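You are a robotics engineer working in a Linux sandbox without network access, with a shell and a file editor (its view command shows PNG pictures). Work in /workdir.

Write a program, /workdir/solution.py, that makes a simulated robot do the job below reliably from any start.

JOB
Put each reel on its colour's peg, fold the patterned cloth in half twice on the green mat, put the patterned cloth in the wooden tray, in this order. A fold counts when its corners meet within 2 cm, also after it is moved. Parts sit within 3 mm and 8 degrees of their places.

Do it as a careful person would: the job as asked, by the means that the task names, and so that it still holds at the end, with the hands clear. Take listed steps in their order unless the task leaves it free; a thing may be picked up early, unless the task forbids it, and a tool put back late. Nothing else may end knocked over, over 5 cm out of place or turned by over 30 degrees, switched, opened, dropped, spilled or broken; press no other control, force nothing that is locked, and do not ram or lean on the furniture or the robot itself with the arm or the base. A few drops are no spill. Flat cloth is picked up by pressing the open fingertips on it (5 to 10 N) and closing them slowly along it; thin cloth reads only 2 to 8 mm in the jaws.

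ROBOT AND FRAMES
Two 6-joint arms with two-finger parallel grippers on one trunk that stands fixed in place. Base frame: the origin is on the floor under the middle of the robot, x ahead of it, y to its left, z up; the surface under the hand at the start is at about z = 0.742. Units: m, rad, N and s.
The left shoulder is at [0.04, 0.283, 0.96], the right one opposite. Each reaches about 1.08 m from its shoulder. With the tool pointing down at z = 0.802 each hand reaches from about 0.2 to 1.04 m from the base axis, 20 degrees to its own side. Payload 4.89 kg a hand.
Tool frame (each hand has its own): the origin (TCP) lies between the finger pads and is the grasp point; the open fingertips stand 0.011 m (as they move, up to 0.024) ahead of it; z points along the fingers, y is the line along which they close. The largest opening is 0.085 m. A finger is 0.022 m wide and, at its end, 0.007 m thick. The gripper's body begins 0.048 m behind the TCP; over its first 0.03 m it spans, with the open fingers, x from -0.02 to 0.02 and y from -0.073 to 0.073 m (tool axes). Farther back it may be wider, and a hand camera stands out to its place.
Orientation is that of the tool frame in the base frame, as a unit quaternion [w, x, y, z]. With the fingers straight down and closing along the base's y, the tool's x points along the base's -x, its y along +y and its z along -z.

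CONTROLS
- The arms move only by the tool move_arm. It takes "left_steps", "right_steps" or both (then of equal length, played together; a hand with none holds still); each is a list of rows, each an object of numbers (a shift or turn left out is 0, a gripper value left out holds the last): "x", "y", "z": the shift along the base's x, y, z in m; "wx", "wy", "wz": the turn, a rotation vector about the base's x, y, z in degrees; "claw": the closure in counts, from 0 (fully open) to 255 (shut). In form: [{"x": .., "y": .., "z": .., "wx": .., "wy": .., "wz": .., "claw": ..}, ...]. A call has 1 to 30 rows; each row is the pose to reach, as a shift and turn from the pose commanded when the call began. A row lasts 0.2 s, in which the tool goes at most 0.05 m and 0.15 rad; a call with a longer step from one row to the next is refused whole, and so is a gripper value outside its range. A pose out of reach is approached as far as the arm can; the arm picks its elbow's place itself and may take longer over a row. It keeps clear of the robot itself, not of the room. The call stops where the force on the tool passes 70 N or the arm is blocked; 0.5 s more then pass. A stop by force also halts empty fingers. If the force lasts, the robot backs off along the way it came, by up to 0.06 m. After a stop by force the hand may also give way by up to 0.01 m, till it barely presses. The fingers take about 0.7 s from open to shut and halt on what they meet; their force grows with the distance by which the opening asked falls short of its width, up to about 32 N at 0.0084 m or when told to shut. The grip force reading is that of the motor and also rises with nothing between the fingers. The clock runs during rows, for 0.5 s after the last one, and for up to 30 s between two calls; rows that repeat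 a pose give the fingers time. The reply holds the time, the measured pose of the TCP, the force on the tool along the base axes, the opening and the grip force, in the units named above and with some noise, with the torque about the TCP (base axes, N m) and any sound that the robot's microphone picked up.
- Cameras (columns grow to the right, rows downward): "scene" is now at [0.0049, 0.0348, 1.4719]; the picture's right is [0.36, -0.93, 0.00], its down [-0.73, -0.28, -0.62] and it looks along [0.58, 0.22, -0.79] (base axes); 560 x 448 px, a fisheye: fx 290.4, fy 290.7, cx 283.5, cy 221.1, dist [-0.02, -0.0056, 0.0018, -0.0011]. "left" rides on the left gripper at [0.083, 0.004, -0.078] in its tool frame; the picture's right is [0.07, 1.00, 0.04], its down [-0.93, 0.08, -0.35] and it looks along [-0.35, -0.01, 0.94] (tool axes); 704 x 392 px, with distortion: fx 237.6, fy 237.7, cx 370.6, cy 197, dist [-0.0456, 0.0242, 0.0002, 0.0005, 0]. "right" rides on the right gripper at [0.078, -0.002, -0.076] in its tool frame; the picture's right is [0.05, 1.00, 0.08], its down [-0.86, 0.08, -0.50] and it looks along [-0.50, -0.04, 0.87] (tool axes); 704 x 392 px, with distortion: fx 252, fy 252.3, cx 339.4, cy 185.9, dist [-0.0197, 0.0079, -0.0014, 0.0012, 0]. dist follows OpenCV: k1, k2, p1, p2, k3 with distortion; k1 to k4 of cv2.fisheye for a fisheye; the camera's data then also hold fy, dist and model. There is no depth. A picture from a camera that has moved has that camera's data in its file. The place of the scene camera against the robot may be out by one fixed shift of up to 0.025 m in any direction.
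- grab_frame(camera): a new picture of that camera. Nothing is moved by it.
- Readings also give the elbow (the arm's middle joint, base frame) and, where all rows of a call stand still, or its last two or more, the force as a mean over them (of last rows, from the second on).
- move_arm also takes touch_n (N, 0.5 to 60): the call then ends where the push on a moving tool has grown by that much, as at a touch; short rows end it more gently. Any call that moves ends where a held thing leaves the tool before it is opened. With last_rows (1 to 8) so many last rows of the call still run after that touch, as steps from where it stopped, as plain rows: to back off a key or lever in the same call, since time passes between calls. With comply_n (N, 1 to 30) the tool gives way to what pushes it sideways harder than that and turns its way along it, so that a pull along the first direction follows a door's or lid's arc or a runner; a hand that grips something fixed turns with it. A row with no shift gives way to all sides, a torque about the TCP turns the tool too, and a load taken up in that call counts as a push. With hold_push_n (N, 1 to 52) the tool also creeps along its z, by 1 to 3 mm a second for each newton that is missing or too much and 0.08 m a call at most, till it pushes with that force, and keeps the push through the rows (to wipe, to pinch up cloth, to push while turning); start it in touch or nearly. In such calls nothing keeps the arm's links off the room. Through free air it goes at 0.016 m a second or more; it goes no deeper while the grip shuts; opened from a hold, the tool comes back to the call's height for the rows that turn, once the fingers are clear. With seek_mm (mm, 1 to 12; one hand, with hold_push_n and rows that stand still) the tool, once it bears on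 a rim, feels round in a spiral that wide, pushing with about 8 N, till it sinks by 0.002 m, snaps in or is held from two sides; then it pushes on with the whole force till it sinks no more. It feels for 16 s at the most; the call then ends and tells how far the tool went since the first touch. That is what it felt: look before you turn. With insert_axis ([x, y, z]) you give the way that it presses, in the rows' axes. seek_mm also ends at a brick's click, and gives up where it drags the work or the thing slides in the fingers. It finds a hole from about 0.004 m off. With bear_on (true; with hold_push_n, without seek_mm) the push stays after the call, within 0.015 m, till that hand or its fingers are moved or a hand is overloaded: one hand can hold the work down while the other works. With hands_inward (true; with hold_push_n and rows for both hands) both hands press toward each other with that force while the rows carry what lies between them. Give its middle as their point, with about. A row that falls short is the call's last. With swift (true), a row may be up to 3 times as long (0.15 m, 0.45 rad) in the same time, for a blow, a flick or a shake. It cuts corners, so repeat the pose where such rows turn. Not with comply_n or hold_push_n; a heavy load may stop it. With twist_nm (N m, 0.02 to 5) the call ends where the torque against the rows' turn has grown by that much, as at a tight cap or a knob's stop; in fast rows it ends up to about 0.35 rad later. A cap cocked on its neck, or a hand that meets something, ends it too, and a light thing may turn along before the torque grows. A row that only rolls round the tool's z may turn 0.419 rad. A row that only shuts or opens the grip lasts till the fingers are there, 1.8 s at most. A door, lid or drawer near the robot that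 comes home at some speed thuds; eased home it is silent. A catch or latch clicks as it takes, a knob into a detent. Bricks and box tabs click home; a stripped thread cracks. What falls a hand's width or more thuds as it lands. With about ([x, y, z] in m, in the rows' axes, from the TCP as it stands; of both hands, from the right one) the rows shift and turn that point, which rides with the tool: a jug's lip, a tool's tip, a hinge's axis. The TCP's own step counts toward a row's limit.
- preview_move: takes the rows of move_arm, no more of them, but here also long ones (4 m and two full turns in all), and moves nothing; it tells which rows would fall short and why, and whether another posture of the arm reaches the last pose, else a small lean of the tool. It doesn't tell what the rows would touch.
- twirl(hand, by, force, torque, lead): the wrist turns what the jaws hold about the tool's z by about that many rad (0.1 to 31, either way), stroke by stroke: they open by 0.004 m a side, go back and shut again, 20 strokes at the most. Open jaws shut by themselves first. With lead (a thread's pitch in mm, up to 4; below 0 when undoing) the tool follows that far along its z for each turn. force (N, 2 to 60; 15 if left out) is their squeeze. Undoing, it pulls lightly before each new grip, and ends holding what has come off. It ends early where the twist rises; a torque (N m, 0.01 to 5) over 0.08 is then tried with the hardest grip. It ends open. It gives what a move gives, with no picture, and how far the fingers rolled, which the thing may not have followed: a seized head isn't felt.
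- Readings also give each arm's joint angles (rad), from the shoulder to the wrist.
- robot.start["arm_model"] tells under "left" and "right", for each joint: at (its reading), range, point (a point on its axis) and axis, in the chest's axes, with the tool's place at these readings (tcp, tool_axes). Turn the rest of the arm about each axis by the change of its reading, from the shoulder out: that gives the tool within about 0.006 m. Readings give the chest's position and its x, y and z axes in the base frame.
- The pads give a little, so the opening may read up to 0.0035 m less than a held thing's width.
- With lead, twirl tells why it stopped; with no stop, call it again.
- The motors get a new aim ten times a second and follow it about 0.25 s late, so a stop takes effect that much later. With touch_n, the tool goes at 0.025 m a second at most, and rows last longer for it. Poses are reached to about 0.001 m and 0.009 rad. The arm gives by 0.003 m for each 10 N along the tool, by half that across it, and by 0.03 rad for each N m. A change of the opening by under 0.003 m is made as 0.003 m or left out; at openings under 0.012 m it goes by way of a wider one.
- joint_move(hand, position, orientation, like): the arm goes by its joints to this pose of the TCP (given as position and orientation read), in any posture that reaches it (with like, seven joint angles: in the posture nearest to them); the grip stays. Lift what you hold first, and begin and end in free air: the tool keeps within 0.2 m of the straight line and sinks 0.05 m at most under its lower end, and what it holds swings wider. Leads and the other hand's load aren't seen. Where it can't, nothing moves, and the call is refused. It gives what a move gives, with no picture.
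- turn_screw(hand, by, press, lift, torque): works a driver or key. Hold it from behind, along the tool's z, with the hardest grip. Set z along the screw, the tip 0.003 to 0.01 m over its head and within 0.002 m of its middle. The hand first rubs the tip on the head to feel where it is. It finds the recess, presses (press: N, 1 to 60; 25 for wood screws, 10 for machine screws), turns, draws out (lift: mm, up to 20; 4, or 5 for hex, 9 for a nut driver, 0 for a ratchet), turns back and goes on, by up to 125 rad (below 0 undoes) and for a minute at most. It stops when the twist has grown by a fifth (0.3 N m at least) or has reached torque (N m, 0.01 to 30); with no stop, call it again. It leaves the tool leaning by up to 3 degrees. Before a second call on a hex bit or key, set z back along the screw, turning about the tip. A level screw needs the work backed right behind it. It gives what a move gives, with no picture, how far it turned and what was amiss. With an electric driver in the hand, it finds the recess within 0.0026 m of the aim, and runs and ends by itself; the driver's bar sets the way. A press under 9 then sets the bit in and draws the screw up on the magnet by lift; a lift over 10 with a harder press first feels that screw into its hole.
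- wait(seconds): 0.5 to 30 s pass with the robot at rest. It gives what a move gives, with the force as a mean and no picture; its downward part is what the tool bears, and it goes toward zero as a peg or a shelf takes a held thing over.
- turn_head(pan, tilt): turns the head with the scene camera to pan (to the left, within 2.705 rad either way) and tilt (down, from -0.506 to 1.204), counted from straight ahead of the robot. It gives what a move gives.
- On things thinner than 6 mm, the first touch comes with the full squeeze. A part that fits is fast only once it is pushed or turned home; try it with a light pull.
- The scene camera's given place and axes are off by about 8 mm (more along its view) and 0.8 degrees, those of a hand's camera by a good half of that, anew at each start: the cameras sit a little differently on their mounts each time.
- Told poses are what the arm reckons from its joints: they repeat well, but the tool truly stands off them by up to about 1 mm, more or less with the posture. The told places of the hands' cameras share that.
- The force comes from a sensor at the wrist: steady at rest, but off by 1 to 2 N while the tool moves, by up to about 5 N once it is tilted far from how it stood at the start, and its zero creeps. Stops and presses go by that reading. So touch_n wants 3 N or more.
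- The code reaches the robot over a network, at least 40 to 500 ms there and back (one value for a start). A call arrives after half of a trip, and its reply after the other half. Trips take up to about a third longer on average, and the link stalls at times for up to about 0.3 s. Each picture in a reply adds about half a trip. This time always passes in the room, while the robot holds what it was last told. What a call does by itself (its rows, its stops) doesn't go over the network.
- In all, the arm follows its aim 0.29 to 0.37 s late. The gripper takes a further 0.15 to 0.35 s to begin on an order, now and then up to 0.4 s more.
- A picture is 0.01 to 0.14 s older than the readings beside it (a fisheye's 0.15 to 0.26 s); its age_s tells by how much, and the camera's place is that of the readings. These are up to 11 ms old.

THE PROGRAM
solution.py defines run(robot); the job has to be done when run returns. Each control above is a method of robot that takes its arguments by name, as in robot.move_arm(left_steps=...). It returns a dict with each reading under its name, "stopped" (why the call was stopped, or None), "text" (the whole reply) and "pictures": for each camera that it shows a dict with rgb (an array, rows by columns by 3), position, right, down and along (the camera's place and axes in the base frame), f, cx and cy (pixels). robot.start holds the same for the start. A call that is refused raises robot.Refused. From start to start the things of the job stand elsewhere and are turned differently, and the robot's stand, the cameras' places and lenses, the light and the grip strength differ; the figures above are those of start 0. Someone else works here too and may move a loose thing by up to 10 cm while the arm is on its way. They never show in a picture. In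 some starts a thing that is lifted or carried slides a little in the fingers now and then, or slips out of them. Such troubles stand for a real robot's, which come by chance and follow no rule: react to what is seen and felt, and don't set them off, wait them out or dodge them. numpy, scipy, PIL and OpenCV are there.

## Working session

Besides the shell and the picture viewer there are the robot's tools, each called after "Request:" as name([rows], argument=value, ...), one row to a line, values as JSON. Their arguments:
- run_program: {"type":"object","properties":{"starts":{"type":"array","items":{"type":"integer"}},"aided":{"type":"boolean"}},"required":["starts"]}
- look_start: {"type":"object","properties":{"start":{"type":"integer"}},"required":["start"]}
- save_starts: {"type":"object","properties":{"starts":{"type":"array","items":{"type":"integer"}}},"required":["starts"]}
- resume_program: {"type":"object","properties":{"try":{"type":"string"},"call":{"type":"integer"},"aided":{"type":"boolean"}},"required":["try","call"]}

Start 0 reads:
t: 0.0
left_position: [0.6133, 0.2043, 1.0882]
left_orientation: [0.0, 0.0, 1.0, 0.0]
left_wrist_force: [0.0, 0.0, 0.0]
left_wrist_torque: [0.0, 0.0, 0.0]
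left_opening: 0.0851
left_gripper_force: 0.0
left_joint angles: [0.145, 0.211, 0.0, 1.475, 1.688, 1.571, 0.143]
left_elbow: [0.147, 0.4, 1.376]
right_position: [0.6102, -0.3721, 0.9983]
right_orientation: [0.0, 0.001, 1.0, 0.0]
right_wrist_force: [0.0, 0.0, 0.0]
right_wrist_torque: [0.0, 0.0, 0.0]
right_opening: 0.0851
right_gripper_force: 0.1
right_joint angles: [-0.159, 0.164, 0.0, 1.77, 1.934, 1.571, -0.157]
right_elbow: [0.1301, -0.4238, 1.3791]
chest position: [-0.0001, -0.0002, 0.96]
chest axes: [[1.0, 0.0001, 0.0], [-0.0001, 1.0, 0.0], [0.0, 0.0, 1.0]]
head pan, tilt: [0.365, 0.904]
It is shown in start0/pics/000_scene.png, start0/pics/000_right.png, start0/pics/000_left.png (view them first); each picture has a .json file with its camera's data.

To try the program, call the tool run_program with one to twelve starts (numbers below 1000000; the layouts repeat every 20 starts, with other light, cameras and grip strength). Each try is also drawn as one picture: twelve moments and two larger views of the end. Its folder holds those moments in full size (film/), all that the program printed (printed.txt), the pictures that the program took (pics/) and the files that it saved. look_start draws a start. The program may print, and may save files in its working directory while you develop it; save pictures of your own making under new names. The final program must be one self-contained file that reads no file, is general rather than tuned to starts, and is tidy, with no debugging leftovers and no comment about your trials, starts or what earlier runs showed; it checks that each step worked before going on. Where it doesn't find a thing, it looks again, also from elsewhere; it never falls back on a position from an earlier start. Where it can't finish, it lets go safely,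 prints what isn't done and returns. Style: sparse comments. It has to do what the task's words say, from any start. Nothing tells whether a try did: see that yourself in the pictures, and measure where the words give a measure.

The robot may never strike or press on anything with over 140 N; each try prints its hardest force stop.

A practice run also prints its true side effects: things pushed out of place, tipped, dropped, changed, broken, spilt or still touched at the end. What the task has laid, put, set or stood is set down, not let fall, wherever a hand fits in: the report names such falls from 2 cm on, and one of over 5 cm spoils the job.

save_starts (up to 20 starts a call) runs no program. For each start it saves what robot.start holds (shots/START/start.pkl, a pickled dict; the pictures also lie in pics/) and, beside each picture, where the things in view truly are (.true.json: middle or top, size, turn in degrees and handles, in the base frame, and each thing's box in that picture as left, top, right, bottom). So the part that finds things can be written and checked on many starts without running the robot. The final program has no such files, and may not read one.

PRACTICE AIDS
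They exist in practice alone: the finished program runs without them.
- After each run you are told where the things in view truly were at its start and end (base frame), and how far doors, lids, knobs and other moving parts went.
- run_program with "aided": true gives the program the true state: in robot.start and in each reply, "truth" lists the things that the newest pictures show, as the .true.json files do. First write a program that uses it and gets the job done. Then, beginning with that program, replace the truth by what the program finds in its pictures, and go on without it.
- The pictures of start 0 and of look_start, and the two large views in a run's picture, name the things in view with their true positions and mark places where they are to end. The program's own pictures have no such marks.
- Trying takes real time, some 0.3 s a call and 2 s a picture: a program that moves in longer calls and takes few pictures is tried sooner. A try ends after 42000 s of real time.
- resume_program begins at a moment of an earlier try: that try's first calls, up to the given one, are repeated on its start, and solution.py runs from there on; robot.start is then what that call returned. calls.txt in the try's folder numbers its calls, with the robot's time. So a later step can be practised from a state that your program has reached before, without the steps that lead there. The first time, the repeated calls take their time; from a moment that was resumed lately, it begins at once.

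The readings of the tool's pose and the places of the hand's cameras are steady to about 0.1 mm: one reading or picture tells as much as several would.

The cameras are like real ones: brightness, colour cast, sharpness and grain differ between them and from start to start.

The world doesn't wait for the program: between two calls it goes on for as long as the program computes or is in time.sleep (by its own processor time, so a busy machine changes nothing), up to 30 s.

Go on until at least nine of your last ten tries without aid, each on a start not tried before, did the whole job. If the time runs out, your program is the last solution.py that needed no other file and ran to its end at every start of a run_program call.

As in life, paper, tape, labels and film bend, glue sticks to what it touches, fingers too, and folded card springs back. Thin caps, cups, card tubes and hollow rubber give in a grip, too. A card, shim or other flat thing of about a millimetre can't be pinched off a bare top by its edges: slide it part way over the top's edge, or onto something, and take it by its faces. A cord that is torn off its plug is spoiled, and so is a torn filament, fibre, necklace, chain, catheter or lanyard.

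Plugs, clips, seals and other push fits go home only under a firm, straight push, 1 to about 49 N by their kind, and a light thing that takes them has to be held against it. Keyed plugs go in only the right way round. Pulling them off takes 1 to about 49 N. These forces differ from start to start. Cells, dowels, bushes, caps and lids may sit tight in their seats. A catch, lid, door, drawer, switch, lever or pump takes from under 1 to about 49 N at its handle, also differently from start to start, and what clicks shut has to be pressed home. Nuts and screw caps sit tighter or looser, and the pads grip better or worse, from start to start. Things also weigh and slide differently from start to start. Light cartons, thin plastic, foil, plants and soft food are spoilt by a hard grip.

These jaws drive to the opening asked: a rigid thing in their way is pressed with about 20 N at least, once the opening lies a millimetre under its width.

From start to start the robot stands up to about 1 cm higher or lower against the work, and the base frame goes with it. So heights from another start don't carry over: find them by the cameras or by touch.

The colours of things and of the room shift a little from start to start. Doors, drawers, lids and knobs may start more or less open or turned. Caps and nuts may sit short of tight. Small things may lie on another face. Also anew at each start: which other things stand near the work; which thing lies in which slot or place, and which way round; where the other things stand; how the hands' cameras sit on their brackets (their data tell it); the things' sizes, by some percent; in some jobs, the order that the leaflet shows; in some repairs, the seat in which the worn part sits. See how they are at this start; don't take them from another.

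```bash
cd /workdir; ls -laR . | head -50; cat start0/pics/*.json; nproc; free -g; python3 -c "import cv2, scipy, numpy; print(cv2.__version__, scipy.__version__, numpy.__version__)"; pip list 2>/dev/null
```

```text
.:
total 16
drwxr-xr-x  4 agent agent 4096 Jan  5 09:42 .
drwxr-xr-x 22 root  root  4096 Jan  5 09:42 ..
drwxr-xr-x  2 agent agent 4096 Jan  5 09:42 pics
drwxr-xr-x  3 agent agent 4096 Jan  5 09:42 start0

./pics:
total 8
drwxr-xr-x 2 agent agent 4096 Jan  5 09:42 .
drwxr-xr-x 4 agent agent 4096 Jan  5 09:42 ..

./start0:
total 12
drwxr-xr-x 3 agent agent 4096 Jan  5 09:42 .
drwxr-xr-x 4 agent agent 4096 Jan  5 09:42 ..
drwxr-xr-x 2 agent agent 4096 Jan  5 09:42 pics

./start0/pics:
total 1100
drwxr-xr-x 2 agent agent   4096 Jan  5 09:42 .
drwxr-xr-x 3 agent agent   4096 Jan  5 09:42 ..
-rw-r--r-- 1 agent agent    278 Jan  1  1970 000_left.json
-rw-r--r-- 1 agent agent 426796 Jan  1  1970 000_left.png
-rw-r--r-- 1 agent agent    278 Jan  1  1970 000_right.json
-rw-r--r-- 1 agent agent 352397 Jan  1  1970 000_right.png
-rw-r--r-- 1 agent agent    273 Jan  1  1970 000_scene.json
-rw-r--r-- 1 agent agent 317742 Jan  1  1970 000_scene.png
{"position": [0.5307, 0.2097, 1.1659], "right": [-0.0717, 0.9967, -0.0381], "down": [0.9328, 0.0805, 0.3512], "along": [0.3531, -0.0103, -0.9355], "f": 237.6, "cx": 370.6, "cy": 197.0, "fy": 237.7, "dist": [-0.0456, 0.0242, 0.0002, 0.0005, 0], "model": "radial", "age_s": 0.017}{"position": [0.533, -0.3709, 1.0739], "right": [-0.0446, 0.9961, -0.0766], "down": [0.8648, 0.077, 0.4963], "along": [0.5002, -0.0441, -0.8648], "f": 252.0, "cx": 339.4, "cy": 185.9, "fy": 252.3, "dist": [-0.0197, 0.0079, -0.0014, 0.0012, 0], "model": "radial", "age_s": 0.035}{"position": [0.0049, 0.0348, 1.4719], "right": [0.3569, -0.9341, 0.0], "down":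 [-0.7336, -0.2803, -0.619], "along": [0.5783, 0.2209, -0.7854], "f": 290.4, "cx": 283.5, "cy": 221.1, "fy": 290.7, "dist": [-0.02, -0.0056, 0.0018, -0.0011], "model": "fisheye", "age_s": 0.225}2
               total        used        free      shared  buff/cache   available
Mem:               3           0           3           0           0           3
Swap:              0           0           0
4.12.0 1.16.1 2.3.5
```

View /workdir/start0/pics/000_scene.png

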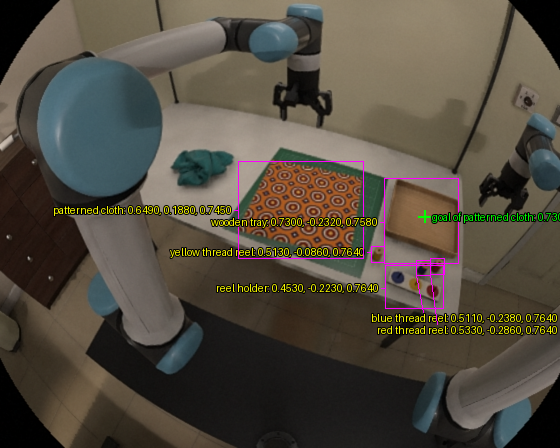

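View /workdir/start0/pics/000_right.png

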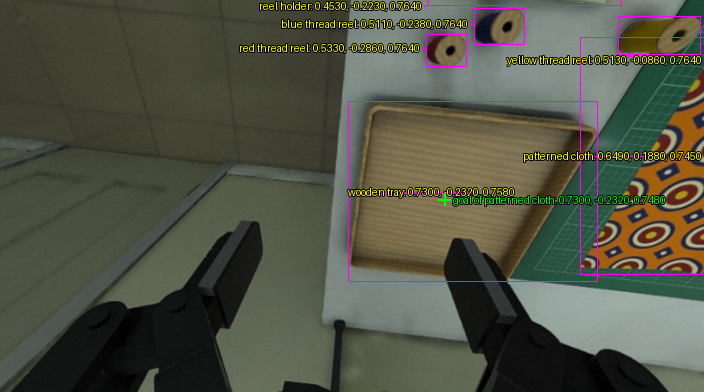

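View /workdir/start0/pics/000_left.png

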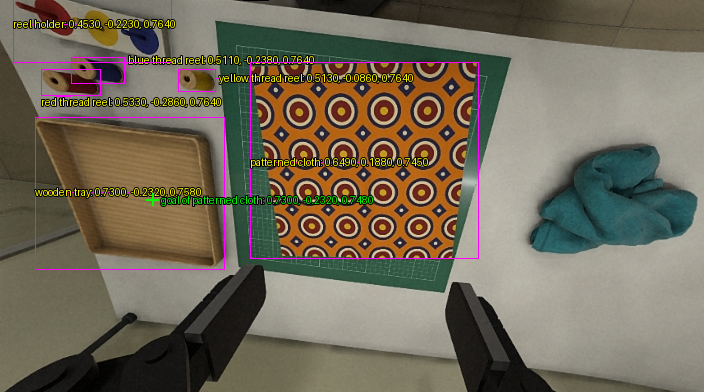

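Request:
save_starts(starts=[0,1,2,3,4,5,6,7,8,9,10,11,12,13,14,15,16,17,18,19])

```text
shots/0: start.pkl, pics/000_scene.true.json, pics/000_right.true.json, pics/000_left.true.json
shots/1: start.pkl, pics/000_scene.true.json, pics/000_right.true.json, pics/000_left.true.json
shots/2: start.pkl, pics/000_scene.true.json, pics/000_right.true.json, pics/000_left.true.json
shots/3: start.pkl, pics/000_scene.true.json, pics/000_right.true.json, pics/000_left.true.json
shots/4: start.pkl, pics/000_scene.true.json, pics/000_right.true.json, pics/000_left.true.json
shots/5: start.pkl, pics/000_scene.true.json, pics/000_right.true.json, pics/000_left.true.json
shots/6: start.pkl, pics/000_scene.true.json, pics/000_right.true.json, pics/000_left.true.json
shots/7: start.pkl, pics/000_scene.true.json, pics/000_right.true.json, pics/000_left.true.json
shots/8: start.pkl, pics/000_scene.true.json, pics/000_right.true.json, pics/000_left.true.json
shots/9: start.pkl, pics/000_scene.true.json, pics/000_right.true.json, pics/000_left.true.json
shots/10: start.pkl, pics/000_scene.true.json, pics/000_right.true.json, pics/000_left.true.json
shots/11: start.pkl, pics/000_scene.true.json, pics/000_right.true.json, pics/000_left.true.json
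shots/12: start.pkl, pics/000_scene.true.json, pics/000_right.true.json, pics/000_left.true.json
shots/13: start.pkl, pics/000_scene.true.json, pics/000_right.true.json, pics/000_left.true.json
shots/14: start.pkl, pics/000_scene.true.json, pics/000_right.true.json, pics/000_left.true.json
shots/15: start.pkl, pics/000_scene.true.json, pics/000_right.true.json, pics/000_left.true.json
shots/16: start.pkl, pics/000_scene.true.json, pics/000_right.true.json, pics/000_left.true.json
shots/17: start.pkl, pics/000_scene.true.json, pics/000_right.true.json, pics/000_left.true.json
shots/18: start.pkl, pics/000_scene.true.json, pics/000_right.true.json, pics/000_left.true.json
shots/19: start.pkl, pics/000_scene.true.json, pics/000_right.true.json, pics/000_left.true.json
```

```bash
cd /workdir; ls -R shots | head -40; cat shots/0/pics/*scene*.true.json
```

```text
shots:
0
1
10
11
12
13
14
15
16
17
18
19
2
3
4
5
6
7
8
9

shots/0:
pics
start.pkl

shots/0/pics:
000_left.json
000_left.png
000_left.true.json
000_right.json
000_right.png
000_right.true.json
000_scene.json
000_scene.png
000_scene.true.json

shots/1:
pics
start.pkl
{"time_s": 0.0, "things": [{"name": "blue thread reel", "centre": [0.511, -0.238, 0.764], "size": [0.029, 0.029, 0.043], "yaw": 43.0, "tilt": 0, "foot_top_z": [0.742, 0.785], "box": [416, 260, 430, 275]}, {"name": "yellow thread reel", "centre": [0.513, -0.086, 0.764], "size": [0.029, 0.029, 0.043], "yaw": -180.0, "tilt": 0, "foot_top_z": [0.742, 0.785], "box": [371, 246, 384, 262]}, {"name": "red thread reel", "centre": [0.533, -0.286, 0.764], "size": [0.029, 0.029, 0.043], "yaw": -100.0, "tilt": 0, "foot_top_z": [0.742, 0.785], "box": [430, 258, 444, 274]}, {"name": "patterned cloth", "centre": [0.649, 0.188, 0.745], "corners": [[0.455, 0.352, 0.744],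 [0.485, -0.006, 0.744], [0.844, 0.025, 0.744], [0.814, 0.38, 0.744]], "top_z": 0.751, "own_corners": [[0.844, 0.025, 0.744], [0.814, 0.38, 0.744], [0.455, 0.352, 0.744], [0.485, -0.006, 0.744]], "lies_open": 1.0, "box": [238, 161, 363, 258]}, {"name": "green mat", "top": [0.665, 0.164, 0.744], "size": [0.456, 0.456], "yaw": 87.0}, {"name": "order tray", "top": [0.73, -0.232, 0.748], "size": [0.255, 0.255], "yaw": -92.0}, {"name": "wooden tray", "centre": [0.73, -0.232, 0.758], "size": [0.266, 0.266, 0.032], "yaw": -92.0, "tilt": 0, "foot_top_z": [0.742, 0.775], "box": [384, 178, 458, 263]}, {"name": "reel holder", "centre": [0.453, -0.223, 0.764], "size": [0.174, 0.051, 0.043], "yaw": -96.0, "tilt": 0, "foot_top_z": [0.742, 0.785], "box": [385, 265, 443, 308]}]}
```

```bash
cd /workdir; cat > show.py <<'E'
import json,pickle,glob,sys
import numpy as np
from PIL import Image
def truth(s):
    d={}
    for c in ['scene','left','right']:
        for t in json.load(open(f'shots/{s}/pics/000_{c}.true.json'))['things']:
            d.setdefault(t['name'],t)
    return d
if __name__=='__main__':
  for s in range(20):
    st=pickle.load(open(f'shots/{s}/start.pkl','rb'))
    print('==',s,st['left_position'],st['right_position'],st.get('head pan, tilt'))
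    for n,t in truth(s).items():
        print('   ',n,{k:v for k,v in t.items() if k not in('name','box','own_corners','tilt')})
E
python3 show.py; python3 -c "
import pickle
st=pickle.load(open('shots/0/start.pkl','rb'))
for k,v in st.items():
    if k!='pictures': print(k,repr(v))
print({k:(v if k!='rgb' else v.shape) for k,v in st['pictures']['scene'].items()})
"
```

```text
== 0 [0.6133, 0.2043, 1.0882] [0.6102, -0.3721, 0.9983] [0.365, 0.904]
    blue thread reel {'centre': [0.511, -0.238, 0.764], 'size': [0.029, 0.029, 0.043], 'yaw': 43.0, 'foot_top_z': [0.742, 0.785]}
    yellow thread reel {'centre': [0.513, -0.086, 0.764], 'size': [0.029, 0.029, 0.043], 'yaw': -180.0, 'foot_top_z': [0.742, 0.785]}
    red thread reel {'centre': [0.533, -0.286, 0.764], 'size': [0.029, 0.029, 0.043], 'yaw': -100.0, 'foot_top_z': [0.742, 0.785]}
    patterned cloth {'centre': [0.649, 0.188, 0.745], 'corners': [[0.455, 0.352, 0.744], [0.485, -0.006, 0.744], [0.844, 0.025, 0.744], [0.814, 0.38, 0.744]], 'top_z': 0.751, 'lies_open': 1.0}
    green mat {'top': [0.665, 0.164, 0.744], 'size': [0.456, 0.456], 'yaw': 87.0}
    order tray {'top': [0.73, -0.232, 0.748], 'size': [0.255, 0.255], 'yaw': -92.0}
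    wooden tray {'centre': [0.73, -0.232, 0.758], 'size': [0.266, 0.266, 0.032], 'yaw': -92.0, 'foot_top_z': [0.742, 0.775]}
    reel holder {'centre': [0.453, -0.223, 0.764], 'size': [0.174, 0.051, 0.043], 'yaw': -96.0, 'foot_top_z': [0.742, 0.785]}
== 1 [0.6976, 0.362, 1.0096] [0.6775, -0.3177, 1.018] [0.545, 1.201]
    blue thread reel {'centre': [0.503, -0.255, 0.756], 'size': [0.026, 0.026, 0.039], 'yaw': -80.0, 'foot_top_z': [0.736, 0.775]}
    yellow thread reel {'centre': [0.604, -0.213, 0.756], 'size': [0.026, 0.026, 0.039], 'yaw': 123.0, 'foot_top_z': [0.736, 0.775]}
    red thread reel {'centre': [0.538, -0.109, 0.756], 'size': [0.026, 0.026, 0.039], 'yaw': -39.0, 'foot_top_z': [0.736, 0.775]}
    patterned cloth {'centre': [0.608, 0.254, 0.739], 'corners': [[0.395, 0.392, 0.738], [0.47, 0.041, 0.738], [0.822, 0.116, 0.738], [0.748, 0.465, 0.738]], 'top_z': 0.745, 'lies_open': 1.0}
    green mat {'top': [0.623, 0.28, 0.738], 'size': [0.456, 0.456], 'yaw': 95.0}
    order tray {'top': [0.765, -0.091, 0.741], 'size': [0.258, 0.258], 'yaw': -77.0}
    wooden tray {'centre': [0.765, -0.091, 0.751], 'size': [0.268, 0.268, 0.029], 'yaw': -77.0, 'foot_top_z': [0.736, 0.766]}
    glue bottle {'centre': [0.899, 0.632, 0.824], 'size': [0.066, 0.042, 0.175], 'yaw': 101.0, 'foot_top_z': [0.736, 0.911]}
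    reel holder {'centre': [0.468, -0.113, 0.756], 'size': [0.159, 0.047, 0.039], 'yaw': -94.0, 'foot_top_z': [0.736, 0.775]}
== 2 [0.6082, 0.0954, 1.0132] [0.5506, -0.3926, 1.0231] [-0.278, 0.929]
    blue thread reel {'centre': [0.515, -0.459, 0.754], 'size': [0.028, 0.028, 0.042], 'yaw': 160.0, 'foot_top_z': [0.733, 0.775]}
    yellow thread reel {'centre': [0.506, -0.198, 0.754], 'size': [0.028, 0.028, 0.042], 'yaw': -67.0, 'foot_top_z': [0.733, 0.775]}
    red thread reel {'centre': [0.552, -0.338, 0.754], 'size': [0.028, 0.028, 0.042], 'yaw': -175.0, 'foot_top_z': [0.733, 0.775]}
    patterned cloth {'centre': [0.733, 0.011, 0.736], 'corners': [[0.56, 0.198, 0.735], [0.547, -0.162, 0.735], [0.907, -0.173, 0.735], [0.92, 0.183, 0.735]], 'top_z': 0.742, 'lies_open': 1.0}
    green mat {'top': [0.72, 0.036, 0.735], 'size': [0.456, 0.456], 'yaw': 85.0}
    order tray {'top': [0.751, -0.361, 0.738], 'size': [0.247, 0.247], 'yaw': -94.0}
    reel holder {'centre': [0.49, -0.328, 0.754], 'size': [0.17, 0.05, 0.042], 'yaw': -83.0, 'foot_top_z': [0.733, 0.775]}
    wooden tray {'centre': [0.751, -0.361, 0.749], 'size': [0.257, 0.257, 0.032], 'yaw': -94.0, 'foot_top_z': [0.733, 0.765]}
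== 3 [0.5853, 0.188, 0.9778] [0.6302, -0.4442, 1.0019] [-0.23, 1.002]
    blue thread reel {'centre': [0.664, -0.271, 0.755], 'size': [0.03, 0.03, 0.045], 'yaw': 95.0, 'foot_top_z': [0.733, 0.778]}
    yellow thread reel {'centre': [0.63, -0.125, 0.755], 'size': [0.03, 0.03, 0.045], 'yaw': -1.0, 'foot_top_z': [0.733, 0.778]}
    red thread reel {'centre': [0.651, -0.188, 0.755], 'size': [0.03, 0.03, 0.045], 'yaw': 104.0, 'foot_top_z': [0.733, 0.778]}
    patterned cloth {'centre': [0.785, 0.15, 0.736], 'corners': [[0.6, 0.324, 0.735], [0.612, -0.036, 0.735], [0.971, -0.022, 0.735], [0.96, 0.334, 0.735]], 'top_z': 0.742, 'lies_open': 1.0}
    green mat {'top': [0.765, 0.145, 0.735], 'size': [0.456, 0.456], 'yaw': 92.0}
    order tray {'top': [0.861, -0.249, 0.738], 'size': [0.244, 0.244], 'yaw': -99.0}
    reel holder {'centre': [0.59, -0.267, 0.755], 'size': [0.182, 0.053, 0.045], 'yaw': -78.0, 'foot_top_z': [0.733, 0.778]}
    wooden tray {'centre': [0.861, -0.249, 0.748], 'size': [0.254, 0.254, 0.031], 'yaw': -99.0, 'foot_top_z': [0.733, 0.764]}
== 4 [0.6611, 0.2605, 1.0126] [0.5157, -0.2192, 1.0809] [0.124, 0.977]
    blue thread reel {'centre': [0.48, -0.326, 0.756], 'size': [0.026, 0.026, 0.04], 'yaw': -170.0, 'foot_top_z': [0.736, 0.775]}
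    yellow thread reel {'centre': [0.597, -0.225, 0.756], 'size': [0.026, 0.026, 0.04], 'yaw': 92.0, 'foot_top_z': [0.736, 0.775]}
    red thread reel {'centre': [0.514, -0.054, 0.756], 'size': [0.026, 0.026, 0.04], 'yaw': -139.0, 'foot_top_z': [0.736, 0.775]}
    patterned cloth {'centre': [0.686, 0.193, 0.739], 'corners': [[0.49, 0.355, 0.738], [0.524, -0.003, 0.738], [0.883, 0.033, 0.738], [0.849, 0.388, 0.738]], 'top_z': 0.745, 'lies_open': 1.0}
    green mat {'top': [0.709, 0.191, 0.738], 'size': [0.456, 0.456], 'yaw': 87.0}
    order tray {'top': [0.77, -0.222, 0.741], 'size': [0.235, 0.235], 'yaw': -100.0}
    reel holder {'centre': [0.485, -0.194, 0.756], 'size': [0.16, 0.047, 0.04], 'yaw': -87.0, 'foot_top_z': [0.736, 0.775]}
    wooden tray {'centre': [0.77, -0.222, 0.752], 'size': [0.245, 0.245, 0.032], 'yaw': -100.0, 'foot_top_z': [0.736, 0.768]}
== 5 [0.6413, 0.0881, 0.9884] [0.6676, -0.3857, 1.0147] [0.281, 1.059]
    blue thread reel {'centre': [0.62, -0.15, 0.769], 'size': [0.03, 0.03, 0.045], 'yaw': -14.0, 'foot_top_z': [0.746, 0.791]}
    yellow thread reel {'centre': [0.698, -0.206, 0.769], 'size': [0.03, 0.03, 0.045], 'yaw': 22.0, 'foot_top_z': [0.746, 0.791]}
    red thread reel {'centre': [0.672, -0.262, 0.769], 'size': [0.03, 0.03, 0.045], 'yaw': -8.0, 'foot_top_z': [0.746, 0.791]}
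    patterned cloth {'centre': [0.833, 0.081, 0.749], 'corners': [[0.663, 0.27, 0.748], [0.643, -0.089, 0.748], [1.003, -0.107, 0.748], [1.023, 0.249, 0.748]], 'top_z': 0.755, 'lies_open': 1.0}
    green mat {'top': [0.814, 0.082, 0.748], 'size': [0.456, 0.456], 'yaw': 84.0}
    order tray {'top': [0.868, -0.332, 0.751], 'size': [0.232, 0.232], 'yaw': -85.0}
    reel holder {'centre': [0.58, -0.289, 0.769], 'size': [0.183, 0.054, 0.045], 'yaw': -108.0, 'foot_top_z': [0.746, 0.791]}
    wooden tray {'centre': [0.868, -0.332, 0.762], 'size': [0.241, 0.241, 0.031], 'yaw': -85.0, 'foot_top_z': [0.746, 0.777]}
== 6 [0.554, 0.0851, 1.0539] [0.5963, -0.3759, 1.0381] [-0.101, 0.829]
    blue thread reel {'centre': [0.616, -0.16, 0.754], 'size': [0.028, 0.028, 0.041], 'yaw': -153.0, 'foot_top_z': [0.733, 0.774]}
    yellow thread reel {'centre': [0.634, -0.303, 0.754], 'size': [0.028, 0.028, 0.041], 'yaw': 115.0, 'foot_top_z': [0.733, 0.774]}
    red thread reel {'centre': [0.616, -0.356, 0.754], 'size': [0.028, 0.028, 0.041], 'yaw': -1.0, 'foot_top_z': [0.733, 0.774]}
    patterned cloth {'centre': [0.767, 0.149, 0.736], 'corners': [[0.568, 0.307, 0.735], [0.609, -0.05, 0.735], [0.966, -0.007, 0.735], [0.925, 0.347, 0.735]], 'top_z': 0.742, 'lies_open': 1.0}
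    green mat {'top': [0.742, 0.143, 0.735], 'size': [0.456, 0.456], 'yaw': 90.0}
    order tray {'top': [0.817, -0.251, 0.738], 'size': [0.231, 0.231], 'yaw': -95.0}
    reel holder {'centre': [0.554, -0.249, 0.754], 'size': [0.167, 0.049, 0.041], 'yaw': -89.0, 'foot_top_z': [0.733, 0.774]}
    wooden tray {'centre': [0.817, -0.251, 0.747], 'size': [0.241, 0.241, 0.029], 'yaw': -95.0, 'foot_top_z': [0.733, 0.762]}
== 7 [0.5373, 0.1594, 1.0783] [0.6219, -0.252, 1.0038] [0.363, 0.667]
    blue thread reel {'centre': [0.631, -0.308, 0.76], 'size': [0.029, 0.029, 0.043], 'yaw': 126.0, 'foot_top_z': [0.739, 0.781]}
    yellow thread reel {'centre': [0.63, -0.049, 0.76], 'size': [0.029, 0.029, 0.043], 'yaw': 78.0, 'foot_top_z': [0.739, 0.781]}
    red thread reel {'centre': [0.637, -0.209, 0.76], 'size': [0.029, 0.029, 0.043], 'yaw': -101.0, 'foot_top_z': [0.739, 0.781]}
    patterned cloth {'centre': [0.782, 0.22, 0.741], 'corners': [[0.596, 0.393, 0.741], [0.61, 0.034, 0.741], [0.969, 0.049, 0.741], [0.956, 0.405, 0.741]], 'top_z': 0.748, 'lies_open': 1.0}
    green mat {'top': [0.759, 0.205, 0.74], 'size': [0.456, 0.456], 'yaw': 90.0}
    order tray {'top': [0.805, -0.187, 0.743], 'size': [0.256, 0.256], 'yaw': -86.0}
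    reel holder {'centre': [0.56, -0.179, 0.76], 'size': [0.173, 0.051, 0.043], 'yaw': -80.0, 'foot_top_z': [0.738, 0.781]}
    wooden tray {'centre': [0.805, -0.187, 0.753], 'size': [0.266, 0.266, 0.029], 'yaw': -86.0, 'foot_top_z': [0.738, 0.767]}
== 8 [0.5519, 0.0979, 1.0225] [0.5128, -0.434, 1.0388] [0.159, 0.798]
    blue thread reel {'centre': [0.624, -0.442, 0.766], 'size': [0.03, 0.03, 0.044], 'yaw': -121.0, 'foot_top_z': [0.744, 0.788]}
    yellow thread reel {'centre': [0.612, -0.255, 0.766], 'size': [0.03, 0.03, 0.044], 'yaw': 4.0, 'foot_top_z': [0.744, 0.788]}
    red thread reel {'centre': [0.575, -0.441, 0.766], 'size': [0.03, 0.03, 0.044], 'yaw': -9.0, 'foot_top_z': [0.744, 0.788]}
    patterned cloth {'centre': [0.689, 0.089, 0.746], 'corners': [[0.513, -0.095, 0.746], [0.873, -0.085, 0.746], [0.865, 0.272, 0.746], [0.505, 0.265, 0.746]], 'top_z': 0.753, 'lies_open': 1.0}
    green mat {'top': [0.679, 0.07, 0.746], 'size': [0.456, 0.456], 'yaw': 93.0}
    order tray {'top': [0.793, -0.321, 0.748], 'size': [0.255, 0.255], 'yaw': -81.0}
    reel holder {'centre': [0.516, -0.332, 0.766], 'size': [0.179, 0.053, 0.044], 'yaw': -92.0, 'foot_top_z': [0.744, 0.788]}
    wooden tray {'centre': [0.793, -0.321, 0.758], 'size': [0.265, 0.265, 0.029], 'yaw': -81.0, 'foot_top_z': [0.744, 0.772]}
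== 9 [0.6381, 0.1058, 0.994] [0.6452, -0.4313, 1.0856] [0.148, 0.661]
    blue thread reel {'centre': [0.597, -0.213, 0.763], 'size': [0.029, 0.029, 0.043], 'yaw': 74.0, 'foot_top_z': [0.741, 0.785]}
    yellow thread reel {'centre': [0.635, -0.397, 0.763], 'size': [0.029, 0.029, 0.043], 'yaw': -141.0, 'foot_top_z': [0.741, 0.785]}
    red thread reel {'centre': [0.712, -0.254, 0.763], 'size': [0.029, 0.029, 0.043], 'yaw': -41.0, 'foot_top_z': [0.741, 0.785]}
    patterned cloth {'centre': [0.827, 0.021, 0.744], 'corners': [[0.658, 0.211, 0.744], [0.637, -0.148, 0.744], [0.997, -0.167, 0.744], [1.017, 0.189, 0.744]], 'top_z': 0.751, 'lies_open': 1.0}
    green mat {'top': [0.81, 0.024, 0.743], 'size': [0.456, 0.456], 'yaw': 84.0}
    order tray {'top': [0.869, -0.354, 0.746], 'size': [0.25, 0.25], 'yaw': -91.0}
    reel holder {'centre': [0.571, -0.346, 0.763], 'size': [0.176, 0.052, 0.043], 'yaw': -95.0, 'foot_top_z': [0.741, 0.785]}
    glue bottle {'centre': [0.647, 0.447, 0.829], 'size': [0.066, 0.042, 0.175], 'yaw': -63.0, 'foot_top_z': [0.741, 0.916]}
    wooden tray {'centre': [0.869, -0.354, 0.756], 'size': [0.26, 0.26, 0.028], 'yaw': -91.0, 'foot_top_z': [0.741, 0.77]}
== 10 [0.5245, 0.197, 1.045] [0.4973, -0.2606, 1.067] [0.113, 0.927]
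    blue thread reel {'centre': [0.705, -0.115, 0.756], 'size': [0.029, 0.029, 0.043], 'yaw': -115.0, 'foot_top_z': [0.734, 0.777]}
    yellow thread reel {'centre': [0.678, -0.184, 0.756], 'size': [0.029, 0.029, 0.043], 'yaw': -122.0, 'foot_top_z': [0.734, 0.777]}
    red thread reel {'centre': [0.709, -0.067, 0.756], 'size': [0.029, 0.029, 0.043], 'yaw': 31.0, 'foot_top_z': [0.734, 0.777]}
    patterned cloth {'centre': [0.752, 0.193, 0.737], 'corners': [[0.554, 0.352, 0.736], [0.593, -0.005, 0.736], [0.951, 0.035, 0.736], [0.912, 0.39, 0.736]], 'top_z': 0.743, 'lies_open': 1.0}
    green mat {'top': [0.77, 0.221, 0.736], 'size': [0.456, 0.456], 'yaw': 94.0}
    order tray {'top': [0.914, -0.16, 0.74], 'size': [0.228, 0.228], 'yaw': -101.0}
    reel holder {'centre': [0.601, -0.185, 0.756], 'size': [0.175, 0.051, 0.043], 'yaw': -75.0, 'foot_top_z': [0.734, 0.777]}
== 11 [0.5601, 0.0233, 1.0732] [0.547, -0.5463, 0.9839] [-0.283, 0.969]
    blue thread reel {'centre': [0.537, -0.279, 0.761], 'size': [0.028, 0.028, 0.042], 'yaw': 87.0, 'foot_top_z': [0.74, 0.782]}
    yellow thread reel {'centre': [0.49, -0.426, 0.761], 'size': [0.028, 0.028, 0.042], 'yaw': 171.0, 'foot_top_z': [0.74, 0.782]}
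    red thread reel {'centre': [0.517, -0.359, 0.761], 'size': [0.028, 0.028, 0.042], 'yaw': -63.0, 'foot_top_z': [0.74, 0.782]}
    patterned cloth {'centre': [0.656, 0.022, 0.743], 'corners': [[0.485, 0.209, 0.742], [0.469, -0.15, 0.742], [0.828, -0.165, 0.742], [0.845, 0.191, 0.742]], 'top_z': 0.749, 'lies_open': 1.0}
    green mat {'top': [0.664, 0.051, 0.742], 'size': [0.456, 0.456], 'yaw': 85.0}
    order tray {'top': [0.7, -0.332, 0.745], 'size': [0.263, 0.263], 'yaw': -99.0}
    reel holder {'centre': [0.437, -0.323, 0.761], 'size': [0.171, 0.05, 0.042], 'yaw': -95.0, 'foot_top_z': [0.74, 0.782]}
    wooden tray {'centre': [0.7, -0.332, 0.756], 'size': [0.274, 0.274, 0.032], 'yaw': -99.0, 'foot_top_z': [0.74, 0.772]}
== 12 [0.5527, 0.0938, 1.0321] [0.5436, -0.3803, 1.0585] [0.26, 1.028]
    blue thread reel {'centre': [0.557, -0.378, 0.763], 'size': [0.03, 0.03, 0.045], 'yaw': -26.0, 'foot_top_z': [0.741, 0.785]}
    yellow thread reel {'centre': [0.588, -0.118, 0.763], 'size': [0.03, 0.03, 0.045], 'yaw': 122.0, 'foot_top_z': [0.741, 0.785]}
    red thread reel {'centre': [0.619, -0.188, 0.763], 'size': [0.03, 0.03, 0.045], 'yaw': -146.0, 'foot_top_z': [0.741, 0.785]}
    patterned cloth {'centre': [0.701, 0.127, 0.743], 'corners': [[0.534, 0.318, 0.743], [0.51, -0.041, 0.743], [0.87, -0.063, 0.743], [0.893, 0.293, 0.743]], 'top_z': 0.75, 'lies_open': 1.0}
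    green mat {'top': [0.728, 0.125, 0.743], 'size': [0.456, 0.456], 'yaw': 85.0}
    order tray {'top': [0.787, -0.276, 0.746], 'size': [0.255, 0.255], 'yaw': -102.0}
    reel holder {'centre': [0.506, -0.244, 0.763], 'size': [0.181, 0.053, 0.045], 'yaw': -106.0, 'foot_top_z': [0.741, 0.785]}
    wooden tray {'centre': [0.787, -0.276, 0.755], 'size': [0.265, 0.265, 0.03], 'yaw': -102.0, 'foot_top_z': [0.741, 0.77]}
== 13 [0.5989, 0.1041, 1.0843] [0.4789, -0.3894, 1.0072] [-0.209, 0.89]
    blue thread reel {'centre': [0.512, -0.167, 0.76], 'size': [0.027, 0.027, 0.041], 'yaw': 139.0, 'foot_top_z': [0.74, 0.781]}
    yellow thread reel {'centre': [0.515, -0.294, 0.76], 'size': [0.027, 0.027, 0.041], 'yaw': -11.0, 'foot_top_z': [0.74, 0.781]}
    red thread reel {'centre': [0.486, -0.4, 0.76], 'size': [0.027, 0.027, 0.041], 'yaw': 39.0, 'foot_top_z': [0.74, 0.781]}
    patterned cloth {'centre': [0.703, 0.082, 0.742], 'corners': [[0.515, 0.252, 0.742], [0.533, -0.107, 0.742], [0.893, -0.086, 0.742], [0.874, 0.269, 0.742]], 'top_z': 0.749, 'lies_open': 1.0}
    green mat {'top': [0.683, 0.089, 0.742], 'size': [0.456, 0.456], 'yaw': 85.0}
    order tray {'top': [0.69, -0.302, 0.745], 'size': [0.264, 0.264], 'yaw': -97.0}
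    reel holder {'centre': [0.45, -0.286, 0.76], 'size': [0.166, 0.049, 0.041], 'yaw': -101.0, 'foot_top_z': [0.74, 0.781]}
    wooden tray {'centre': [0.69, -0.302, 0.754], 'size': [0.274, 0.274, 0.03], 'yaw': -97.0, 'foot_top_z': [0.74, 0.769]}
== 14 [0.5558, 0.0738, 1.0587] [0.5099, -0.3674, 1.0356] [-0.054, 0.756]
    blue thread reel {'centre': [0.665, -0.45, 0.759], 'size': [0.03, 0.03, 0.045], 'yaw': 54.0, 'foot_top_z': [0.736, 0.781]}
    yellow thread reel {'centre': [0.75, -0.246, 0.759], 'size': [0.03, 0.03, 0.045], 'yaw': -2.0, 'foot_top_z': [0.736, 0.781]}
    red thread reel {'centre': [0.747, -0.363, 0.759], 'size': [0.03, 0.03, 0.045], 'yaw': -70.0, 'foot_top_z': [0.736, 0.781]}
    patterned cloth {'centre': [0.871, 0.029, 0.739], 'corners': [[0.686, 0.203, 0.739], [0.697, -0.157, 0.739], [1.057, -0.144, 0.739], [1.046, 0.213, 0.739]], 'top_z': 0.745, 'lies_open': 1.0}
    green mat {'top': [0.845, 0.058, 0.738], 'size': [0.456, 0.456], 'yaw': 88.0}
    order tray {'top': [0.964, -0.324, 0.741], 'size': [0.242, 0.242], 'yaw': -82.0}
    reel holder {'centre': [0.648, -0.324, 0.759], 'size': [0.181, 0.053, 0.045], 'yaw': -87.0, 'foot_top_z': [0.736, 0.781]}
== 15 [0.6462, 0.0249, 1.0118] [0.4793, -0.4064, 1.0164] [-0.161, 0.867]
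    blue thread reel {'centre': [0.622, -0.242, 0.767], 'size': [0.029, 0.029, 0.044], 'yaw': 71.0, 'foot_top_z': [0.745, 0.789]}
    yellow thread reel {'centre': [0.612, -0.454, 0.767], 'size': [0.029, 0.029, 0.044], 'yaw': -54.0, 'foot_top_z': [0.745, 0.789]}
    red thread reel {'centre': [0.575, -0.333, 0.767], 'size': [0.029, 0.029, 0.044], 'yaw': 160.0, 'foot_top_z': [0.745, 0.789]}
    patterned cloth {'centre': [0.718, 0.052, 0.748], 'corners': [[0.536, 0.23, 0.748], [0.541, -0.13, 0.748], [0.901, -0.124, 0.748], [0.896, 0.232, 0.748]], 'top_z': 0.754, 'lies_open': 1.0}
    green mat {'top': [0.69, 0.032, 0.747], 'size': [0.456, 0.456], 'yaw': 86.0}
    order tray {'top': [0.8, -0.365, 0.751], 'size': [0.243, 0.243], 'yaw': -108.0}
    reel holder {'centre': [0.468, -0.339, 0.767], 'size': [0.178, 0.052, 0.044], 'yaw': -106.0, 'foot_top_z': [0.745, 0.789]}
    wooden tray {'centre': [0.8, -0.365, 0.761], 'size': [0.253, 0.253, 0.031], 'yaw': -108.0, 'foot_top_z': [0.745, 0.777]}
== 16 [0.6768, 0.3335, 0.9946] [0.6086, -0.3006, 1.0732] [0.112, 0.737]
    blue thread reel {'centre': [0.678, -0.112, 0.76], 'size': [0.029, 0.029, 0.044], 'yaw': -13.0, 'foot_top_z': [0.739, 0.782]}
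    yellow thread reel {'centre': [0.694, -0.024, 0.76], 'size': [0.029, 0.029, 0.044], 'yaw': -53.0, 'foot_top_z': [0.739, 0.782]}
    red thread reel {'centre': [0.661, -0.283, 0.76], 'size': [0.029, 0.029, 0.044], 'yaw': 4.0, 'foot_top_z': [0.739, 0.782]}
    patterned cloth {'centre': [0.76, 0.255, 0.741], 'corners': [[0.566, 0.419, 0.741], [0.596, 0.061, 0.741], [0.955, 0.092, 0.741], [0.925, 0.448, 0.741]], 'top_z': 0.748, 'lies_open': 1.0}
    green mat {'top': [0.762, 0.237, 0.741], 'size': [0.456, 0.456], 'yaw': 95.0}
    order tray {'top': [0.858, -0.146, 0.744], 'size': [0.236, 0.236], 'yaw': -81.0}
    reel holder {'centre': [0.606, -0.164, 0.76], 'size': [0.176, 0.052, 0.044], 'yaw': -70.0, 'foot_top_z': [0.739, 0.782]}
    teal t-shirt {'centre': [0.709, 0.698, 0.764], 'corners': [[0.595, 0.723, 0.744], [0.653, 0.614, 0.77], [0.815, 0.616, 0.746], [0.733, 0.81, 0.746]], 'top_z': 0.812, 'lies_open': 0.24, 'neck': [0.698, 0.812, 0.74]}
    wooden tray {'centre': [0.858, -0.146, 0.754], 'size': [0.246, 0.246, 0.031], 'yaw': -81.0, 'foot_top_z': [0.739, 0.769]}
    spray bottle {'centre': [0.911, 0.675, 0.873], 'size': [0.111, 0.058, 0.27], 'yaw': 131.0, 'foot_top_z': [0.739, 1.008]}
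== 17 [0.6024, 0.0502, 0.9851] [0.6138, -0.4012, 1.0256] [-0.15, 0.827]
    blue thread reel {'centre': [0.603, -0.427, 0.767], 'size': [0.029, 0.029, 0.044], 'yaw': 121.0, 'foot_top_z': [0.745, 0.789]}
    yellow thread reel {'centre': [0.624, -0.197, 0.767], 'size': [0.029, 0.029, 0.044], 'yaw': 152.0, 'foot_top_z': [0.745, 0.789]}
    red thread reel {'centre': [0.618, -0.261, 0.767], 'size': [0.029, 0.029, 0.044], 'yaw': -97.0, 'foot_top_z': [0.745, 0.789]}
    patterned cloth {'centre': [0.734, 0.106, 0.748], 'corners': [[0.54, 0.27, 0.748], [0.57, -0.088, 0.748], [0.929, -0.057, 0.748], [0.899, 0.299, 0.748]], 'top_z': 0.755, 'lies_open': 1.0}
    green mat {'top': [0.724, 0.081, 0.747], 'size': [0.456, 0.456], 'yaw': 90.0}
    order tray {'top': [0.812, -0.317, 0.75], 'size': [0.263, 0.263], 'yaw': -94.0}
    reel holder {'centre': [0.519, -0.311, 0.767], 'size': [0.176, 0.052, 0.044], 'yaw': -96.0, 'foot_top_z': [0.745, 0.789]}
    wooden tray {'centre': [0.812, -0.317, 0.76], 'size': [0.273, 0.273, 0.029], 'yaw': -94.0, 'foot_top_z': [0.745, 0.774]}
== 18 [0.5235, 0.2016, 1.0551] [0.6013, -0.3197, 1.0659] [0.098, 1.012]
    blue thread reel {'centre': [0.624, -0.299, 0.762], 'size': [0.028, 0.028, 0.042], 'yaw': 177.0, 'foot_top_z': [0.741, 0.783]}
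    yellow thread reel {'centre': [0.695, -0.226, 0.762], 'size': [0.028, 0.028, 0.042], 'yaw': 150.0, 'foot_top_z': [0.741, 0.783]}
    red thread reel {'centre': [0.646, -0.026, 0.762], 'size': [0.028, 0.028, 0.042], 'yaw': -31.0, 'foot_top_z': [0.741, 0.783]}
    patterned cloth {'centre': [0.823, 0.25, 0.743], 'corners': [[0.639, 0.426, 0.743], [0.646, 0.067, 0.743], [1.006, 0.075, 0.743], [0.999, 0.432, 0.743]], 'top_z': 0.75, 'lies_open': 1.0}
    green mat {'top': [0.82, 0.226, 0.743], 'size': [0.456, 0.456], 'yaw': 91.0}
    order tray {'top': [0.895, -0.159, 0.746], 'size': [0.249, 0.249], 'yaw': -78.0}
    reel holder {'centre': [0.631, -0.168, 0.762], 'size': [0.171, 0.05, 0.042], 'yaw': -88.0, 'foot_top_z': [0.741, 0.783]}
== 19 [0.5595, 0.0319, 1.0663] [0.6266, -0.4103, 0.9868] [-0.094, 0.768]
    blue thread reel {'centre': [0.705, -0.34, 0.764], 'size': [0.03, 0.03, 0.045], 'yaw': -109.0, 'foot_top_z': [0.741, 0.787]}
    yellow thread reel {'centre': [0.682, -0.424, 0.764], 'size': [0.03, 0.03, 0.045], 'yaw': 121.0, 'foot_top_z': [0.741, 0.787]}
    red thread reel {'centre': [0.689, -0.203, 0.764], 'size': [0.03, 0.03, 0.045], 'yaw': 140.0, 'foot_top_z': [0.741, 0.787]}
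    patterned cloth {'centre': [0.831, 0.058, 0.744], 'corners': [[0.632, -0.101, 0.744], [0.99, -0.139, 0.744], [1.03, 0.215, 0.744], [0.672, 0.257, 0.744]], 'top_z': 0.75, 'lies_open': 1.0}
    green mat {'top': [0.818, 0.044, 0.743], 'size': [0.456, 0.456], 'yaw': 87.0}
    order tray {'top': [0.875, -0.336, 0.746], 'size': [0.233, 0.233], 'yaw': -98.0}
    reel holder {'centre': [0.611, -0.342, 0.764], 'size': [0.184, 0.054, 0.045], 'yaw': -87.0, 'foot_top_z': [0.741, 0.787]}
    wooden tray {'centre': [0.875, -0.336, 0.756], 'size': [0.243, 0.243, 0.029], 'yaw': -98.0, 'foot_top_z': [0.741, 0.77]}
stopped None
text 't: 0.0\nleft_position: [0.6133, 0.2043, 1.0882]\nleft_orientation: [0.0, 0.0, 1.0, 0.0]\nleft_wrist_force: [0.0, 0.0, 0.0]\nleft_wrist_torque: [0.0, 0.0, 0.0]\nleft_opening: 0.0851\nleft_gripper_force: 0.0\nleft_joint angles: [0.145, 0.211, 0.0, 1.475, 1.688, 1.571, 0.143]\nleft_elbow: [0.147, 0.4, 1.376]\nright_position: [0.6102, -0.3721, 0.9983]\nright_orientation: [0.0, 0.001, 1.0, 0.0]\nright_wrist_force: [0.0, 0.0, 0.0]\nright_wrist_torque: [0.0, 0.0, 0.0]\nright_opening: 0.0851\nright_gripper_force: 0.1\nright_joint angles: [-0.159, 0.164, 0.0, 1.77, 1.934, 1.571, -0.157]\nright_elbow: [0.1301, -0.4238, 1.3791]\nchest position: [-0.0001, -0.0002, 0.96]\nchest axes: [[1.0, 0.0001, 0.0], [-0.0001, 1.0, 0.0], [0.0, 0.0, 1.0]]\nhead pan, tilt: [0.365, 0.904]'
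t 0.0
left_position [0.6133, 0.2043, 1.0882]
left_orientation [0.0, 0.0, 1.0, 0.0]
left_wrist_force [0.0, 0.0, 0.0]
left_wrist_torque [0.0, 0.0, 0.0]
left_opening 0.0851
left_gripper_force 0.0
left_joint angles [0.145, 0.211, 0.0, 1.475, 1.688, 1.571, 0.143]
left_elbow [0.147, 0.4, 1.376]
right_position [0.6102, -0.3721, 0.9983]
right_orientation [0.0, 0.001, 1.0, 0.0]
right_wrist_force [0.0, 0.0, 0.0]
right_wrist_torque [0.0, 0.0, 0.0]
right_opening 0.0851
right_gripper_force 0.1
right_joint angles [-0.159, 0.164, 0.0, 1.77, 1.934, 1.571, -0.157]
right_elbow [0.1301, -0.4238, 1.3791]
chest position [-0.0001, -0.0002, 0.96]
chest axes [[1.0, 0.0001, 0.0], [-0.0001, 1.0, 0.0], [0.0, 0.0, 1.0]]
head pan, tilt [0.365, 0.904]
arm_model {'left': {'at': [0.14416, 0.21171, 0.0, 1.47515, 1.68721, 1.5708, 0.14347], 'range': [[-2.96706, 2.96706], [-1.65806, 1.95477], [0.0, 0.0], [0.03491, 2.86234], [-1.15192, 4.76475], [-2.96706, 2.96706], [-3.05433, 3.05433]], 'point': [[0.06, 0.42, 0.0], [0.0402, 0.2834, 0.0], [0.0402, 0.2834, 0.0], [0.1474, 0.4002, 0.4155], [0.5327, 0.3443, 0.3701], [0.5145, 0.2186, 0.3701], [0.6135, 0.2043, 0.2701]], 'axis': [[0.0, 0.0, -1.0], [0.1436, 0.9896, 0.0], [0.0, 0.0, 0.0], [0.1436, 0.9896, 0.0], [-0.1436, -0.9896, 0.0], [0.9896, -0.1436, 0.0002], [-0.0002, 0.0, 1.0]], 'slides': [False, False, False, False, False, False, False], 'tcp': [0.6135, 0.2043, 0.1281], 'tool_axes': [[-1.0, 0.0006, -0.0002], [0.0006, 1.0, 0.0], [0.0002, 0.0, -1.0]]}, 'right': {'at': [-0.15813, 0.16389, 0.0, 1.76959, 1.934, 1.57027, -0.15708], 'range': [[-2.96706, 2.96706], [-1.65806, 1.95477], [0.0, 0.0], [0.03491, 2.86234], [-1.15192, 4.76475], [-2.96706, 2.96706], [-3.05433, 3.05433]], 'point': [[0.06, -0.42, 0.0], [0.0817, -0.2837, 0.0], [0.0817, -0.2837, 0.0], [0.1296, -0.424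, 0.4193], [0.4915, -0.4817, 0.2802], [0.5115, -0.3563, 0.2802], [0.6103, -0.372, 0.1803]], 'axis': [[0.0, 0.0, 1.0], [0.1575, 0.9875, 0.0], [0.0, 0.0, 0.0], [0.1575, 0.9875, 0.0], [-0.1575, -0.9875, 0.0], [-0.9875, 0.1575, -0.0006], [0.0007, 0.0005, -1.0]], 'slides': [False, False, False, False, False, False, False], 'tcp': [0.6104, -0.372, 0.0383], 'tool_axes': [[-1.0, 0.0012, -0.0007], [0.0012, 1.0, 0.0005], [0.0007, 0.0005, -1.0]]}}
{'position': array([0.0049, 0.0348, 1.4719]), 'right': array([ 0.3569, -0.9341,  0.    ]), 'down': array([-0.7336, -0.2803, -0.619 ]), 'along': array([ 0.5783,  0.2209, -0.7854]), 'f': 290.4, 'cx': 283.5, 'cy': 221.1, 'fy': 290.7, 'dist': array([-0.02  , -0.0056,  0.0018, -0.0011]), 'model': 'fisheye', 'age_s': 0.225, 'rgb': (448, 560, 3)}
```

```bash
cd /workdir; python3 -c "
from PIL import Image
for k in range(4):
    im=Image.new('RGB',(560*3,448*2))
    for i in range(6):
        s=k*6+i
        if s<20: im.paste(Image.open(f'shots/{s}/pics/000_scene.png'),(560*(i%3),448*(i//3)))
    im.save(f'/tmp/m{k}.png')
"
```

```text
(no output)
```

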